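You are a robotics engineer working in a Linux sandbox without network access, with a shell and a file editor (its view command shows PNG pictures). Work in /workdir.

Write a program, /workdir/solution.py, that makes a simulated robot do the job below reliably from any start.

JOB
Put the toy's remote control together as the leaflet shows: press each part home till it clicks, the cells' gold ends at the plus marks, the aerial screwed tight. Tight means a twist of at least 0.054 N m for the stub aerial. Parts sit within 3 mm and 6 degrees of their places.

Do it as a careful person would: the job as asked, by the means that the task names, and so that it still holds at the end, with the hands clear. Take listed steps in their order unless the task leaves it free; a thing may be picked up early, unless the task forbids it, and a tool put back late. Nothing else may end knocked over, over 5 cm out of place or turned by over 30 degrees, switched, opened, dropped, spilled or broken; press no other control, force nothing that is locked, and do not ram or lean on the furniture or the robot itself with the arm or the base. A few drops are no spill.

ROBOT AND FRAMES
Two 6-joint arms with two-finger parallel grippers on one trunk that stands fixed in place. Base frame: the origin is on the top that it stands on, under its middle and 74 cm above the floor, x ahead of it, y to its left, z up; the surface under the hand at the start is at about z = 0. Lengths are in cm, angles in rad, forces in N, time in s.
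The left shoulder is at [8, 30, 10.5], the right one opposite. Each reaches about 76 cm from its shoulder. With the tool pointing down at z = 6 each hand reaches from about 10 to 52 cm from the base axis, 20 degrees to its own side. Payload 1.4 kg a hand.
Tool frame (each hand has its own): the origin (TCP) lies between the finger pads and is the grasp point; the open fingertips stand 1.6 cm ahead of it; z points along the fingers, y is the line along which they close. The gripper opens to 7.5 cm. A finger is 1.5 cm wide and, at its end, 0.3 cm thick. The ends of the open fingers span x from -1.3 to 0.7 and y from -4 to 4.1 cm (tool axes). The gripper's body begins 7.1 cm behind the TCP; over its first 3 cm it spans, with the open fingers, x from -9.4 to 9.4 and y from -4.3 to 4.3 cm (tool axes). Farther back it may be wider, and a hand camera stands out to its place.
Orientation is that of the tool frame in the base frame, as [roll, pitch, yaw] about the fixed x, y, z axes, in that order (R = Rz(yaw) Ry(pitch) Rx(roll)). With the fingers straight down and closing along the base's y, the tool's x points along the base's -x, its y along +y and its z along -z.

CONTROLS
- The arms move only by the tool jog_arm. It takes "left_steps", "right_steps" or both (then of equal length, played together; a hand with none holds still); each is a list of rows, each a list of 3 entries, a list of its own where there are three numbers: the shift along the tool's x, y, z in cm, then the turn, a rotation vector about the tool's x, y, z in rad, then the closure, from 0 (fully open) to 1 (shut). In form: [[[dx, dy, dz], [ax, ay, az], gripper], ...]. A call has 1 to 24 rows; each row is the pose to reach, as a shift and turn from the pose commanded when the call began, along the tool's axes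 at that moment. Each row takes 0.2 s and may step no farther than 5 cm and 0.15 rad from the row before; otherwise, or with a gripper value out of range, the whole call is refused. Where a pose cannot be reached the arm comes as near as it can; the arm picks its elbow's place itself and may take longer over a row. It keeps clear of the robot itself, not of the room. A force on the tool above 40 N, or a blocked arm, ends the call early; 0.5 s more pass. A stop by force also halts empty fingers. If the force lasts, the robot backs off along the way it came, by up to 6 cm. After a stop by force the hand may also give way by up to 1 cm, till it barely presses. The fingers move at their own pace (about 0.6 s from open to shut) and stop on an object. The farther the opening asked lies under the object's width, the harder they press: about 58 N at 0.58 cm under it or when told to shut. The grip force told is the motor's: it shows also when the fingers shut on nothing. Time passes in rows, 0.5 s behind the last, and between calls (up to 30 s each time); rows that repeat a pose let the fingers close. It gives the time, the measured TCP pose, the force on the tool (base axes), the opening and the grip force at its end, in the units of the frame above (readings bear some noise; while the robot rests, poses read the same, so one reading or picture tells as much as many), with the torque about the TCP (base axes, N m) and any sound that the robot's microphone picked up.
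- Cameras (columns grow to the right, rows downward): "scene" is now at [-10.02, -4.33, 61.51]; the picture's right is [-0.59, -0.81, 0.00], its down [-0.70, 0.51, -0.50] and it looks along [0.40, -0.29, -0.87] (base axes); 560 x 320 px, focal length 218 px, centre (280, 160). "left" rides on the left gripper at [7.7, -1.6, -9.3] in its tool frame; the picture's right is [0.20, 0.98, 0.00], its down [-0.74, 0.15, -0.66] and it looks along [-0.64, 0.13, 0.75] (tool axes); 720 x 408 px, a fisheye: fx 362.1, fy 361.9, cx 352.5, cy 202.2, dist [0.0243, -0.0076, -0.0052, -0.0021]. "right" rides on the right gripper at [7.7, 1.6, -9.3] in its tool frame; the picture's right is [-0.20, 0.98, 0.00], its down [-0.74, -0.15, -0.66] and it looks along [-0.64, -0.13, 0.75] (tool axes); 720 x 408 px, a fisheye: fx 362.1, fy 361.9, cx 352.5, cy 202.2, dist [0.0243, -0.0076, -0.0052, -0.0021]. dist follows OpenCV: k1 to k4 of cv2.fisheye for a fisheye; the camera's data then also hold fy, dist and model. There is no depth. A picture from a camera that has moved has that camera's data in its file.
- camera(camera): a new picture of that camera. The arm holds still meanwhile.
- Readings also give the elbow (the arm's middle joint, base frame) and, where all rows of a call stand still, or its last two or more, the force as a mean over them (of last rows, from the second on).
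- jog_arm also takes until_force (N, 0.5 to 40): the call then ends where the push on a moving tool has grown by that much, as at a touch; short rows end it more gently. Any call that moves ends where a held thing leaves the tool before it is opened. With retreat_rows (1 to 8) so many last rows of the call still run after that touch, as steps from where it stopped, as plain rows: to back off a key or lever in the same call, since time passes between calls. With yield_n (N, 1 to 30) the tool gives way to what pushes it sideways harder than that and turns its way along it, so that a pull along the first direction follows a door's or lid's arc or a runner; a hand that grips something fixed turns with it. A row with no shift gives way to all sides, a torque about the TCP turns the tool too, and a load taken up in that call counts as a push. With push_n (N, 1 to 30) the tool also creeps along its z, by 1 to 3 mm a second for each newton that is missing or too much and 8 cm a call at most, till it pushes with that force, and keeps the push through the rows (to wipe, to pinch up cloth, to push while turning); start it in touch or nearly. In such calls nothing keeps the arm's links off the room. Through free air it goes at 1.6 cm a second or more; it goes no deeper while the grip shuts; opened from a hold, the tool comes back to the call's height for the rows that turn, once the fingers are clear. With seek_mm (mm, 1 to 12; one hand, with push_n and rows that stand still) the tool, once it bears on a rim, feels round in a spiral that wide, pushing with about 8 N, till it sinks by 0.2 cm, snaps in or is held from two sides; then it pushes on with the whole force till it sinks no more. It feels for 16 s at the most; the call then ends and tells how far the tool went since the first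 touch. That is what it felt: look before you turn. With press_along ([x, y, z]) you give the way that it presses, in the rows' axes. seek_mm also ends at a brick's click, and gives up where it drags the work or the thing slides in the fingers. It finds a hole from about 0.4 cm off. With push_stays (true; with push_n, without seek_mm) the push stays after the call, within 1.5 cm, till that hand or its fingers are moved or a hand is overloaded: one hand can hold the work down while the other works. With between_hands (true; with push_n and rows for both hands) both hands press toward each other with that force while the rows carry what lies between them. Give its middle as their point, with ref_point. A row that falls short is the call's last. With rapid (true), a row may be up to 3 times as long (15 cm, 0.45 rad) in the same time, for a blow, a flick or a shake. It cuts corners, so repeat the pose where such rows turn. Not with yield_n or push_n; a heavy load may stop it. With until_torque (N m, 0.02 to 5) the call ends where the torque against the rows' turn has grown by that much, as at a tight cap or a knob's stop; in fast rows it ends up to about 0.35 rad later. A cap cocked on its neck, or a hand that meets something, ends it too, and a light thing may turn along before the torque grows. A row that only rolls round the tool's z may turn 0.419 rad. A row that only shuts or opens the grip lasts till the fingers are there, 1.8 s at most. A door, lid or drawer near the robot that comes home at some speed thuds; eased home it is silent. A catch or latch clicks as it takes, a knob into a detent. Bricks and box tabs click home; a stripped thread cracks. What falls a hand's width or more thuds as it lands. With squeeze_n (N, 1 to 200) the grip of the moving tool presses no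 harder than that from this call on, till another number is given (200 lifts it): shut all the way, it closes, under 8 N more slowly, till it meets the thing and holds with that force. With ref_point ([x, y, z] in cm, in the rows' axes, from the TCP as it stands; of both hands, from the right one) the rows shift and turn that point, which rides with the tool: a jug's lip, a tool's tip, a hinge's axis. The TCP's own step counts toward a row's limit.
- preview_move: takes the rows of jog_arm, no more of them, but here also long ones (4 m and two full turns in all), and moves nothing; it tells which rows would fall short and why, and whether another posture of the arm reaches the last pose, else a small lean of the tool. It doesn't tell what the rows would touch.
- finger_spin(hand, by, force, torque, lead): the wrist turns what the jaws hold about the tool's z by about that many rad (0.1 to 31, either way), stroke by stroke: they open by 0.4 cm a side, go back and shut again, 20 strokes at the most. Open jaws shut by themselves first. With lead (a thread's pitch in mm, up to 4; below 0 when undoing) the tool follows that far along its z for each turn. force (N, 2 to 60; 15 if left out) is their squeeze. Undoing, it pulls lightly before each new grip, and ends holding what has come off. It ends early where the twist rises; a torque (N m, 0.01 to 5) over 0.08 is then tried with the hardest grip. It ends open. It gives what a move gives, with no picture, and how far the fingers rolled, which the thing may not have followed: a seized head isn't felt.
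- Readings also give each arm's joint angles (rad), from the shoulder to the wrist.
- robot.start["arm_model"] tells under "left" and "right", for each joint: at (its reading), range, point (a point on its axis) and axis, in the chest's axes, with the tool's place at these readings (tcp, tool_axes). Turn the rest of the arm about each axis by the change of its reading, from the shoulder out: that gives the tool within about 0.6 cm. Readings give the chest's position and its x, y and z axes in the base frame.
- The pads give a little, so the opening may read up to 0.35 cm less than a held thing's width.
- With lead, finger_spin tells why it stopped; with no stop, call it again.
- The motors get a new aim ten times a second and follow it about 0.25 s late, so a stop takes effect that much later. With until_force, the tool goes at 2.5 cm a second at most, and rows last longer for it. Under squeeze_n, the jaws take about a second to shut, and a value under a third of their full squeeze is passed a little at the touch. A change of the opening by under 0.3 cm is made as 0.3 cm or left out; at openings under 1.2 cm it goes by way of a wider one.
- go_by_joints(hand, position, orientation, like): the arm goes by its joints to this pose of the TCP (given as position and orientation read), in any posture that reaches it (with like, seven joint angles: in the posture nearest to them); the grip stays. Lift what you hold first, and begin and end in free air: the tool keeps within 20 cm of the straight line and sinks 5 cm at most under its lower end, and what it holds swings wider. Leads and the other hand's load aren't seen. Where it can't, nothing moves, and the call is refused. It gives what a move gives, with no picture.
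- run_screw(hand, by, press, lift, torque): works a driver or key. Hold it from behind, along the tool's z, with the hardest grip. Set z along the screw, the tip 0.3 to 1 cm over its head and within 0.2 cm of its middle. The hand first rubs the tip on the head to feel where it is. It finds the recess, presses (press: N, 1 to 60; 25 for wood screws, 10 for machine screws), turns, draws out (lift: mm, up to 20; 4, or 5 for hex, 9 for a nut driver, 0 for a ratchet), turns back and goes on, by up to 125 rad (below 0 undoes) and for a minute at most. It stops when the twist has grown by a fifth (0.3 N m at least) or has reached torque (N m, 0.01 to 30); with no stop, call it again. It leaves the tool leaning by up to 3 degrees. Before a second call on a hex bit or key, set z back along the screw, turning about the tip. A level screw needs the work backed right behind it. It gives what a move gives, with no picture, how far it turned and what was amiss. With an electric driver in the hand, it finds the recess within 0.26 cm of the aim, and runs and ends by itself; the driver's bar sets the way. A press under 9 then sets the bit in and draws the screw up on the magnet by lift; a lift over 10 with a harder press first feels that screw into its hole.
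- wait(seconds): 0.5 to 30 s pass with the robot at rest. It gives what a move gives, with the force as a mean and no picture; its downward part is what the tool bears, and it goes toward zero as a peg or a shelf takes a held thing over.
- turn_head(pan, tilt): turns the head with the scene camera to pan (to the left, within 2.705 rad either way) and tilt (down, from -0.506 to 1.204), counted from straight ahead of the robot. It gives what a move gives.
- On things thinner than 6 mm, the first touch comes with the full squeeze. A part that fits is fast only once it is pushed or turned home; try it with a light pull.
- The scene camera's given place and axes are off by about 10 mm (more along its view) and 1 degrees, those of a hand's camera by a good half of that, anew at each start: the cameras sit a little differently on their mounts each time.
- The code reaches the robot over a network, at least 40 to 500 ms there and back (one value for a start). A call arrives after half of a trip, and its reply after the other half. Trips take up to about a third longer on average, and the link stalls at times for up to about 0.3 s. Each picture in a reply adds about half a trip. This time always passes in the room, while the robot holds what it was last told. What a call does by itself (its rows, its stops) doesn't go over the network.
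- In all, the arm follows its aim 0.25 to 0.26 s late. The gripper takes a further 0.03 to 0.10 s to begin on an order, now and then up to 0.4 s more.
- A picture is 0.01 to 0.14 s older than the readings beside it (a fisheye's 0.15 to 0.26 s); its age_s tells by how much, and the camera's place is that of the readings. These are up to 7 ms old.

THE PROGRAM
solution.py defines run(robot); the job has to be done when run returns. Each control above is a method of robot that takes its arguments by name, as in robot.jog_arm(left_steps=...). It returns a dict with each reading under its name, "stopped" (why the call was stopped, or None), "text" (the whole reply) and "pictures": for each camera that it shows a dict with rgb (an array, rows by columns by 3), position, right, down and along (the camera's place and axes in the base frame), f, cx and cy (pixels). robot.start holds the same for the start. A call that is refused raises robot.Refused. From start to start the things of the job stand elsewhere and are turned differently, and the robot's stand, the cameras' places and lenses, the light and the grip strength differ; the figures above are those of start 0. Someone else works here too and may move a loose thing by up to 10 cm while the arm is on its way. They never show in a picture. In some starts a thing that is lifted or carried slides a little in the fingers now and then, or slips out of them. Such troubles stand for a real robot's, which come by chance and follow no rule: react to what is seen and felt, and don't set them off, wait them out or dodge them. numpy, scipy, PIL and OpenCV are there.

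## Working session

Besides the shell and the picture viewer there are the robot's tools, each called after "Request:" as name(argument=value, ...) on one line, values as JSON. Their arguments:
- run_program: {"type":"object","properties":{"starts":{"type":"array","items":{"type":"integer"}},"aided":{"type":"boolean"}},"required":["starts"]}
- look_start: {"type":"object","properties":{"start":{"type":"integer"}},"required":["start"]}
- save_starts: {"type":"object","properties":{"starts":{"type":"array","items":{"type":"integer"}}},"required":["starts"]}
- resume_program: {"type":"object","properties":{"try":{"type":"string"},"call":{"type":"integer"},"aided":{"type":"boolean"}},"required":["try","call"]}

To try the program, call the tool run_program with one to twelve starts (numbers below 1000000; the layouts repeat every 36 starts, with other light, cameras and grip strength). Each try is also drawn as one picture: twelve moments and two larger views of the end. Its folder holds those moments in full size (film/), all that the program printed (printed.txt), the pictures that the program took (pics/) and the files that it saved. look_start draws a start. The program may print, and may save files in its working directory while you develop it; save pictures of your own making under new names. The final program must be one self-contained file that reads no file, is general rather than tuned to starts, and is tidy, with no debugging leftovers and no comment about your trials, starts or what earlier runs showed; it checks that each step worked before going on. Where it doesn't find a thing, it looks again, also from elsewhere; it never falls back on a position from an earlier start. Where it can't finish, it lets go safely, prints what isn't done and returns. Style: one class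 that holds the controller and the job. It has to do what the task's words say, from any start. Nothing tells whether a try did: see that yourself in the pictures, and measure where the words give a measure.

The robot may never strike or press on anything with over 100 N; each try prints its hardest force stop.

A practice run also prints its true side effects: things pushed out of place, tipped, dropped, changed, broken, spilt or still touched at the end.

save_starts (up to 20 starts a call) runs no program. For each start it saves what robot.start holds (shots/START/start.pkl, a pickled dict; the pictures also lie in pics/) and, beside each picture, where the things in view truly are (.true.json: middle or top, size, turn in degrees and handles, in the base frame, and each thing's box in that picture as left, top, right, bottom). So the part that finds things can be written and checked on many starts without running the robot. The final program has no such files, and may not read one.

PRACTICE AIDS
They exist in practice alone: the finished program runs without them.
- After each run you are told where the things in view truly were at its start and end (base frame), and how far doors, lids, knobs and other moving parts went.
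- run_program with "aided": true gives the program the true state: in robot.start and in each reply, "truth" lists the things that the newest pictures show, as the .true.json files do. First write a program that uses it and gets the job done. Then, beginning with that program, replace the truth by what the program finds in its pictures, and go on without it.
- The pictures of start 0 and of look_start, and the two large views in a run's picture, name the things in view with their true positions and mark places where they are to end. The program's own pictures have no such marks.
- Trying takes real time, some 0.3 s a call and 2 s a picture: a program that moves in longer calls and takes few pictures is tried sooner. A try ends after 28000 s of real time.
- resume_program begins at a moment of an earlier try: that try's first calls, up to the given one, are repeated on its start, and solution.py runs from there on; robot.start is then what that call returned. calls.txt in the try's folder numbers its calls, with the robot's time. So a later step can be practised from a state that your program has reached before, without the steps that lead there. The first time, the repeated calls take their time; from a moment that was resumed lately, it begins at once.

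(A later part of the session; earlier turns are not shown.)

```bash
cd /workdir; ls; wc -l src/*.py dev/*.py; cat mk.sh; cat dev/devcls.py
```

```text
dev
mk.sh
pics
runs
shots
solution.py
src
src_042
src_045
start0
   229 src/a_geom.py
   221 src/b_parts.py
   236 src/c_vision.py
   189 src/d_arm.py
   241 src/e_motion.py
   277 src/f_look.py
   137 src/g_plan.py
   366 src/h_handle.py
   131 src/i_find.py
   225 src/j_job.py
    35 dev/an1.py
   105 dev/base.py
    18 dev/cat.py
    31 dev/col0.py
    24 dev/data1.py
   122 dev/devcls.py
     4 dev/ed.py
    14 dev/edges.py
    18 dev/f_prev.py
    34 dev/fing0.py
    51 dev/fing1.py
    84 dev/fit0.py
    29 dev/fkerr.py
    54 dev/kin.py
    24 dev/lay.py
     7 dev/leaf.py
    29 dev/lib.py
    95 dev/m_all.py
    24 dev/m_case.py
     6 dev/m_case2.py
    14 dev/m_ref.py
    98 dev/mock.py
    14 dev/mont.py
     1 dev/none.py
    10 dev/pick.py
    16 dev/plot.py
    18 dev/r_aer.py
    15 dev/r_cell.py
    29 dev/refit.py
    34 dev/replay.py
    15 dev/show.py
    24 dev/sweep.py
    16 dev/t_fing.py
     9 dev/t_h2.py
    12 dev/t_ik.py
    21 dev/t_loc.py
    12 dev/t_miss.py
    13 dev/t_reach.py
    11 dev/top.py
    21 dev/x_prev.py
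    16 dev/x_prev2.py
    23 dev/x_prev3.py
     2 dev/x_survey.py
  3504 total
#!/bin/sh
cd /workdir; cat src/[a-y]_*.py dev/devcls.py "$1" > solution.py; shift
[ -n "$1" ] && python -c "import base64,zlib,sys;print('\nSTATE =',[base64.b64encode(zlib.compress(open(f,'rb').read())) for f in sys.argv[1:]])" "$@" >> solution.py
python -c "import ast;ast.parse(open('solution.py').read())"


import pickle, time, traceback, os
np.set_printoptions(suppress=True, linewidth=200, precision=2)
TN = {'remote control case': 'case', 'parts rest': 'rest', 'circuit board': 'board', 'lever switch': 'lying switch', 'horn button': 'button', 'radio module': 'module',
      'face cover': 'face cover', 'lever knob': 'knob', 'stub aerial': 'aerial', 'battery cell': 'cell', 'battery cover': 'battery cover'}
LOG = open('log.txt', 'w')
def log(*a):
    print(*a, file=LOG); LOG.flush()
def fmt(T): return np.r_[T[:3, 3], np.degrees(Rotation.from_matrix(T[:3, :3]).as_euler('xyz'))].round(2).tolist()
def tw(o): return f'{o[:3].round(2).tolist()} {np.degrees(o[3:]).round(1).tolist()}'
def freeze(d):
    idx = lambda x, L: None if x is None else [t is x for t in L].index(True)
    ts = [Rec(**dict(vars(t), kind=None, place=idx(t.place, PLACES))) for t in d.things]
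    arms = {h: Rec(**dict(vars(a), held=idx(a.held, d.things))) for h, a in d.arms.items()}
    st = {k: v for k, v in vars(d).items() if k not in ('robot', 'things', 'case', 'rest', 'arms', 'picture', 'reading', 'shots', 'dropped')}
    st.update(things=ts, arms=arms, busy=d.busy.hand, reading={k: v for k, v in d.reading.items() if k not in ('pictures', 'arm_model')})
    return st
def thaw(d, st):
    vars(d).update(st)
    for t in d.things: t.kind = KINDS[t.name]; t.place = None if t.place is None else PLACES[t.place]
    for a in d.arms.values(): a.held = None if a.held is None else d.things[a.held]
    d.case, d.rest = d.things[:2]; d.busy = d.arms[vars(d).get('busy', 'right')]; vars(d).setdefault('shunned', []); vars(d).setdefault('thread', None)
    for t in d.things: vars(t).setdefault('trust', 1.2 * vars(t).get('seen', 1))
    return d
class Dev(Assembler):
    calls = 0; dropped = None; truth = []; pressing = False; pressed = -9; step = 0; skipping = 0; stop_after = 99
    def call(self, control, **a):
        try: r = super().call(control, **a)
        finally: self.calls += 1
        if control == 'camera':
            self.picture = r['pictures'][a['camera']]; self.truth = r.get('truth', [])
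            if self.dropped is not None:
                c = [t for t in self.truth if TN.get(t['name'], '#').endswith(self.dropped.name) and np.linalg.norm(self.dropped.pose[:2, 3] - t['centre'][:2]) < 12]
                if c: log('   LANDED', [(t['centre'], t['foot_top_z'], t['yaw'], t['tilt']) for t in c]); self.dropped = None
        else:
            extra = [l for l in r['text'].split('\n') if not l.startswith(('t:', 'stops so far', 'left_', 'right_', 'chest', 'head', 'left joints', 'right joints'))]
            if extra or r['stopped']: log('   !!', f'c{self.calls}', r['stopped'], extra)
        return r
    def grip(self, arm, force):
        super().grip(arm, force); r = self.reading; self.gripped = r['t']; log('   grip', f'c{self.calls}', self.opening(arm), r[arm.hand + '_gripper_force'], r[arm.hand + '_ft_force']); return r
    def snap(self, arm):
        shot = super().snap(arm); shot.n = self.calls
        pickle.dump(dict(picture=dict(self.picture, rgb=None), hand=arm.hand,  state=freeze(self)), open(f'snap{self.calls:03d}.pkl', 'wb'))
        return shot
    def terr(self, thing):
        c = [t for t in self.truth if TN.get(t['name'], '#').endswith(thing.name)]
        if not c: return ''
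        mid = carry(thing.pose, (thing.kind.high + thing.kind.low) / 2)
        t = min(c, key=lambda t: np.linalg.norm(mid[:2] - t['centre'][:2])); e = mid[:2] - t['centre'][:2]
        return f'e{np.linalg.norm(e):.1f}' + (' WRONG' if np.linalg.norm(e) > 3 and thing.name not in LARGE or np.linalg.norm(e) > 5 else '')
    def locate(self, shot, thing, *a, **k):
        t0 = time.process_time(); r = super().locate(shot, thing, *a, **k)
        if r is not None or thing.pose is not None:
            log(f' loc {shot.n} {shot.arm.hand[0]} {thing.name}', None if r is None else f'q{r.quality:.2f} s{r.score:.2f} n{r.count} {fmt(thing.pose)} {self.terr(thing)}', f'{time.process_time() - t0:.1f}s')
        if r is not None: pickle.dump((thing.name, [t.name for t in self.things if t.fast] if thing is self.case else None, r.pose), open(f'fit{shot.n:03d}.pkl', 'ab'))
        return r
    def measure_held(self, shot, *a, **k):
        r = super().measure_held(shot, *a, **k); p = shot.arm.held
        log(f' held {shot.n} {p.name} {a} q{r.quality:.2f} s{r.score:.2f} n{r.count} d', tw(np.kron(np.eye(2), p.in_tool[:3, :3]) @ offset(p.in_tool, shot.arm.mount @ r.pose)), 'open', self.opening(shot.arm))
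        pickle.dump((p.name, None, r.pose), open(f'fit{shot.n:03d}.pkl', 'ab'))
        return r
    def check_seat(self, shot, part, *a):
        r = super().check_seat(shot, part, *a); pickle.dump((part.name, None, r.pose), open(f'fit{shot.n:03d}.pkl', 'ab')); return r
    def truth_rel(self, name):
        c = [t for t in self.truth if t['name'] == 'remote control case']
        if not c: return None
        C = inverse(flat(*c[0]['centre'][:2], 0, np.radians(c[0]['yaw'])))
        out = [(carry(C, t['centre']).round(2).tolist(), t['foot_top_z'], round(float(wrap(t['yaw'] - c[0]['yaw'], 360))), t['tilt']) for t in self.truth if TN.get(t['name'], '').endswith(name)]
        return [o for o in out if np.linalg.norm(o[0][:2]) < 8]
    def get(self, name, k=0): return [t for t in self.things if t.name == name][k]
    def trace(self, what, value):
        log('  ', what, f'c{self.calls}', tw(value) if isinstance(value, np.ndarray) and value.shape == (6,) else str(value).replace('np.float64', '').replace('array', ''))
        if what == 'TROUBLE' and 'slipped' in str(value):
            arm = [a for a in self.arms.values() if a.held][0]; self.dropped = arm.held; log('   SLIP', arm.held.name, fmt(self.tool(arm) @ arm.held.in_tool), 'since grip', round(self.reading['t'] - self.gripped, 1))
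        if what == 'TROUBLE':
            log('      at', ' < '.join(f'{f.name}:{f.lineno}' for f in traceback.extract_tb(value.__traceback__)[::-1] if f.name not in ('attempt',)))
    def calibrate_camera(self, arm, picture):
        r = super().calibrate_camera(arm, picture); log('cam', arm.hand, r); return r
    def tune(self, arm):
        super().tune(arm); log('   bias', f'c{self.calls}', np.degrees(arm.bias).round(1), np.degrees(np.sqrt(np.diag(arm.spread))).round(2))
    def state(self, arm, tag):
        r = self.reading; h = arm.hand
        rel = inverse(self.case.pose) @ self.tool(arm) @ arm.held.in_tool if arm.held else inverse(self.case.pose) @ self.tool(arm) @ pose((0, 0, TIP))
        log('  ', tag, f'c{self.calls}', *np.round(fmt(rel), 2), 'F', *r[h + '_ft_force'], 'o', r[h + '_opening'])
    def compare(self, arm, seat, *a):
        m = super().compare(arm, seat, *a)
        if self.pressed == self.calls - 1: self.state(arm, 'TAP'); log('      truth', self.truth_rel(arm.held.name))
        return m
    def regrip(self, arm):
        super().regrip(arm); log('   regrip', self.truth_rel('aerial'), fmt(self.case.pose))
    def checkpoint(self):
        pickle.dump(freeze(self), open(f'state{self.calls}.pkl', 'wb'))
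    def touch(self, arm, *a, **k):
        r = super().touch(arm, *a, **k); self.pressed = self.calls; self.state(arm, f'touch'); return r
    def press(self, arm, *a, **k):
        self.pressing = True
        try: return super().press(arm, *a, **k)
        finally: self.pressing = False; self.pressed = self.calls
    def jog(self, arm, *a, **k):
        r = super().jog(arm, *a, **k)
        if self.pressing: self.state(arm, 'press')
        return r
    def attempt(self, step, *a):
        if self.skipping: self.skipping -= 1; return
        if self.step > self.stop_after: return
        self.checkpoint(); c, t0 = self.calls, time.process_time(); name = a[0].name if a and isinstance(a[0], Rec) else step.__name__
        log('STEP', self.step, name, 'CHECKPOINT', self.calls)
        super().attempt(step, *a); self.step += 1
        log('DONE', name, f'calls {self.calls - c} cpu {time.process_time() - t0:.0f} t {self.reading["t"]:.0f}', self.truth_rel(name) if a and isinstance(a[0], Rec) else '')
STATE = None
def make(robot):
    if STATE is None: return Dev(robot)
    import base64, zlib
    key = lambda s: sum(np.abs(np.subtract(s['reading'][h + '_position'], robot.start[h + '_position'])).sum() for h in HANDS) if 'left_position' in robot.start else abs(s['reading']['t'] - robot.start.get('t', 0))
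    d = thaw(Dev.__new__(Dev), min([pickle.loads(zlib.decompress(base64.b64decode(s))) for s in STATE], key=key)); d.robot = robot; d.skipping = d.step
    return d
def run(robot, stop_after=99):
    d = make(robot); d.stop_after = stop_after
    try: d.work()
    except Exception: log(traceback.format_exc()); print('CRASH')
    log('END', d.calls)
```

```bash
cd /workdir; cat dev/mock.py; cat dev/smoke.sh; cat dev/replay.py
```

```text
# local kinematic stand-in for the robot (no physics): mock.py start [program]
import sys,os,pickle,json,time
import numpy as np
os.makedirs('/tmp/mock',exist_ok=True)
START=int(sys.argv[1]); PROG=sys.argv[2] if len(sys.argv)>2 else '/workdir/solution.py'
wd=f'/tmp/mock/{START}'; os.system(f'rm -rf {wd}; mkdir -p {wd}'); os.chdir(wd)
exec(compile(open(PROG).read(),PROG,'exec'))
NAMES={'remote control case': 'case', 'parts rest': 'rest', 'circuit board': 'board', 'lever switch': 'lying switch', 'horn button': 'button', 'radio module': 'module','face cover': 'face cover', 'lever knob': 'knob', 'stub aerial': 'aerial', 'battery cell': 'cell', 'battery cover': 'battery cover'}
def layout(s):
    f='/workdir/dev/layouts.json'
    if os.path.exists(f): return json.load(open(f))[s%36]
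    seen={}
    for c in ['scene','right','left']:
        for t in json.load(open(f'/workdir/shots/{s}/pics/000_{c}.true.json'))['things']: seen[(t['name'],tuple(t['centre']))]=t
    return list(seen.values())
SEATZ={'board':1.17,'switch':1.33,'button':1.33,'module':1.33,'face cover':1.15,'knob':3.1,'aerial':3.0,'cell':1.36,'battery cover':1.15}
class Mock:
    class Refused(Exception): pass
    def __init__(s,n):
        st=pickle.load(open(f'/workdir/shots/{n}/start.pkl','rb')); s.st=st; s.t=0; s.truth=layout(n); s.n=0
        s.arms={h:arm_of(st['arm_model'][h],np.array(st['chest position'])) for h in HANDS}
        s.T={h:tool_of(st,h) for h in HANDS}; s.open={h:7.5 for h in HANDS}; s.held={h:None for h in HANDS}
        X,NOM=pickle.load(open('/workdir/dev/fing.pkl','rb'))[1:]
        s.mount={}
        for h in HANDS:
            a=Rec(hand=h); me=Rec(reading=st,opening=lambda a:7.5); Assembler.calibrate_camera(me,a,st['pictures'][h]); s.mount[h]=a.mount; setattr(s,'white'+h,a.white)
        s.obj=[]
        for t in s.truth:
            k=NAMES.get(t['name'])
            if k: s.obj.append(Rec(name=k,full=t['name'],on=None,T=flat(*t['centre'][:2],{'board':1.5,'aerial':.6,'cell':t['centre'][2]}.get(k,0),np.radians(t['yaw']))))
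        s.case=[o for o in s.obj if o.name=='case'][0]
        s.start=dict(st,truth=s.truth); s.turned=0
        for k in ('knob','cell','lying switch','button'):
            while sum(o.name==k for o in s.obj)<SMALL.count(k): s.obj.append(Rec(name=k,on=None,T=flat(17,-37+5*len(s.obj)%3,.69*(k=='cell'))))
    def reply(s,**k):
        r=dict(stopped=None,text='t: 0',t=s.t)
        for h in HANDS:
            r.update({h+'_position':s.T[h][:3,3].round(2).tolist(),h+'_orientation':Rotation.from_matrix(s.T[h][:3,:3]).as_euler('xyz').round(3).tolist(),h+'_opening':round(s.open[h],2),h+'_ft_force':[0,0,0],h+'_torque':[0,0,.1*(s.turned>25.5)],h+'_gripper_force':0})
        r.update(k); return r
    def jog_arm(s,left_steps=None,right_steps=None,**k):
        out={}
        for h,rows in (('left',left_steps),('right',right_steps)):
            if not rows: continue
            if len(rows)>24: raise s.Refused('rows')
            T0=s.T[h]; prev=T0
            for d,a,g in rows:
                T=T0@pose(d,np.array(a,float)); o=offset(prev,T)
                if np.linalg.norm(o[:3])>5 or np.linalg.norm(o[3:])>(0.15 if np.linalg.norm(o[3:5])>1e-3 else 0.419) or not 0<=g<=1: raise s.Refused(f'step {o}')
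                if leeway(s.arms[h],backward(s.arms[h],T))<-0.005: out['text']='out of reach'; break
                prev=s.T[h]=T; s.t+=.2
            if s.held[h]: s.held[h][0].T=T@s.held[h][1]; s.follow()
            want=7.5*(1-g)
            if s.held[h] and want>s.open[h]+.05:
                o=s.held[h][0]; s.held[h]=None; s.release(o)
            if not s.held[h]:
                if want<s.open[h]:
                    for o in s.obj:
                        K=KINDS[o.name]; p=carry(inverse(o.T)@T,(0,0,1.4))
                        if o.name!='rest' and (o.on is None or o.name=='aerial') and (p>K.low-.1).all() and (p<K.high+.1).all():
                            w=GRASPS[o.name][0].width
                            if want<w<s.open[h]+.1: s.held[h]=(o,inverse(T)@o.T); want=w-.1; break
                s.open[h]=want
            if 'bear' in [f.name for f in __import__('traceback').extract_stack()]:
                out['text']='heard: snap'; s.turned+=max(0,wrap(yaw_of(T0)-yaw_of(T))); T=s.T[h]=pose(T0[:3,3],T[:3,:3])
                if s.held[h]: s.held[h][0].T=T@s.held[h][1]
            if k.get('push_n'):
                low=lambda S,T:carry(T,np.vstack([np.vstack([x.low,x.high]) for x in S]))[:,2].min()
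                gap=low(finger_solids(s.open[h]),T)-.16; rel=carry(inverse(s.case.T)@T,(0,0,1.6)); over=abs(rel[0])<7.5 and abs(rel[1])<3.1
                if s.held[h]:
                    o=s.held[h][0]; gap=min(gap,low(KINDS[o.name].solids,o.T))
                    if over and o is not s.case: gap=o.T[2,3]-SEATZ.get(o.name,0); out['text']='heard: snap'*(k['push_n']>10)
                elif any(o.name in('board','aerial') and o.on is None and np.linalg.norm(o.T[:2,3]-T[:2,3])<3 for o in s.obj): gap-=1.66 if T[2,3]>3.1 else .6
                elif over and s.open[h]<6: gap=min(gap-2.1,2); out['text']='heard: snap'*(k['push_n']>10)
                T=s.T[h]=shifted(T,-gap*EZ)
                if s.held[h]: s.held[h][0].T=T@s.held[h][1]; s.follow()
        return s.reply(**out)
    def follow(s):
        for o in s.obj:
            if o.on is not None: o.T=s.case.T@o.on
    def release(s,o):
        rel=inverse(s.case.T)@o.T
        if o.name=='lying switch' and abs(o.T[2,1])>.6: o.name='switch'; o.T=o.T@LYING; rel=inverse(s.case.T)@o.T
        if o is not s.case and abs(rel[0,3])<7.5 and abs(rel[1,3])<3.1: o.on=rel
        else: o.T=flat(*o.T[:2,3],.71*(o.name=='cell'),yaw_of(o.T)); s.follow()
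    def wait(s,seconds): return s.reply()
    def turn_head(s,**k): return s.reply()
    def camera(s,camera):
        if camera=='scene': return dict(stopped=None,text='',pictures=s.st['pictures'],truth=[])
        if os.environ.get('BLIND'): return dict(stopped=None,text='',pictures={camera:None},truth=[])
        h=camera; p=dict(s.st['pictures'][h]); lens=lens_of(p); C=s.T[h]@s.mount[h]; V=inverse(C)
        rays=rays_of(lens,pixel_grid(lens).reshape(-1,2))
        sc=[(KINDS[o.name].solids+([block(x+1,CELL_ROW,.5,.5,.26,.27,RED) for x in (2.81,-2.81)] if o.name=='case' else []),V@o.T) for o in s.obj if np.linalg.norm(o.T[:3,3]-C[:3,3])<60]+[(finger_solids(s.open[h]),inverse(s.mount[h]))]
        d,tag,nr,b=cast(sc,rays); tone=np.array([[t[1:4] for t in TONES if t[0]==k][0] for k in list(range(9))+[PALE]])[tag]
        L=tone[:,0]+np.where(b>=0,0.35*((nr@C[:3,:3].T)@unit((.3,.2,1))-1),0); g=L-(tone[:,1]+tone[:,2])/3
        rgb=(np.exp(np.c_[g+tone[:,1],g,g+tone[:,2]])*getattr(s,'white'+h)-4).reshape(408,720,3)
        p['rgb']=np.clip(cv2.GaussianBlur(rgb,(0,0),.8)+np.random.randn(408,720,3),0,255).astype(np.uint8)
        return dict(stopped=None,text='',pictures={h:p},truth=[])
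robot=Mock(START); t0=time.time(); run(robot); print('mock',START,'done in',round(time.time()-t0),'s; robot time',round(robot.t))
#!/bin/bash
cd /workdir; export OMP_NUM_THREADS=1
for s in "$@"; do timeout 560 python dev/mock.py $s > /tmp/m$s.txt 2>&1 & done; wait
for s in "$@"; do tail -4 /tmp/m$s.txt | cut -c1-200; grep -h "TROUBLE\|  at \|Error" /tmp/mock/$s/log.txt | cut -c1-150 | head -12; done
exec(open('/workdir/dev/lib.py').read())
for _f in [''.join(open(f).read() for f in sorted(glob.glob('/workdir/src/[e-y]_*.py')))]: exec(compile(_f,'cls','exec'))
exec(open('/workdir/dev/devcls.py').read().replace("open('log.txt', 'w')","sys.stdout").split('class Dev')[0])
class Off(Assembler):
    def trace(s,*a): pass
    def get(s,n,k=0): return [t for t in s.things if t.name==n][k]
def rundir(run):
    r,s=str(run).split(':'); return f'/workdir/runs/{int(r):03d}_start{s}'
def snaps(d): return sorted(int(os.path.basename(f)[4:-4]) for f in glob.glob(d+'/snap*.pkl'))
def picfile(d,i):
    P=sorted((int(os.path.basename(f).split('_')[0]),f) for f in glob.glob(d+'/pics/*.png') if 'scene' not in f); S=snaps(d)
    return P[S.index(i)-len(S)][1]
def load(run,i):
    d=rundir(run); D=pickle.load(open(f'{d}/snap{i:03d}.pkl','rb')); a=thaw(Off.__new__(Off),D['state']); h=D['hand']
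    D['picture']['rgb']=cv2.imread(picfile(d,i))[:,:,::-1].copy()
    a.call=lambda *x,**k:dict(pictures={h:D['picture']}); a.D=D
    return a,a.snap(a.arms[h])
def state(run,k): return thaw(Off.__new__(Off),pickle.load(open(f'{rundir(run)}/state{k}.pkl','rb')))
def layout(s):
    f='/workdir/dev/layouts.json'
    if os.path.exists(f): return json.load(open(f))[s%36]
    seen={}
    for c in ['scene','right','left']:
        for t in json.load(open(f'/workdir/shots/{s}/pics/000_{c}.true.json'))['things']: seen[(t['name'],tuple(t['centre']))]=t
    return list(seen.values())
def world(s):
    st=pickle.load(open(f'/workdir/shots/{s}/start.pkl','rb')); a=Off(Rec(start=st)); a.call=lambda *x,**k:dict(pictures=st['pictures'])
    for arm in a.arms.values(): arm.caution=0
    for t in sorted(layout(s),key=lambda t:'rest' not in t['name']):
        th=[k for k in a.things if k.name==TN.get(t['name']) and k.pose is None]
        if th: th=th[0]; th.pose=flat(*t['centre'][:2],t['centre'][2] if th.name=='cell' else a.support(th,t['centre'][:2]).height,np.radians(t['yaw'])); th.truth=t; th.trust=1.3
    a.things=[t for t in a.things if t.pose is not None]
    a.shots=a.photograph_room()[:1]; a.calibrate_head(a.shots); a.map_room(a.shots)
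    return a
```

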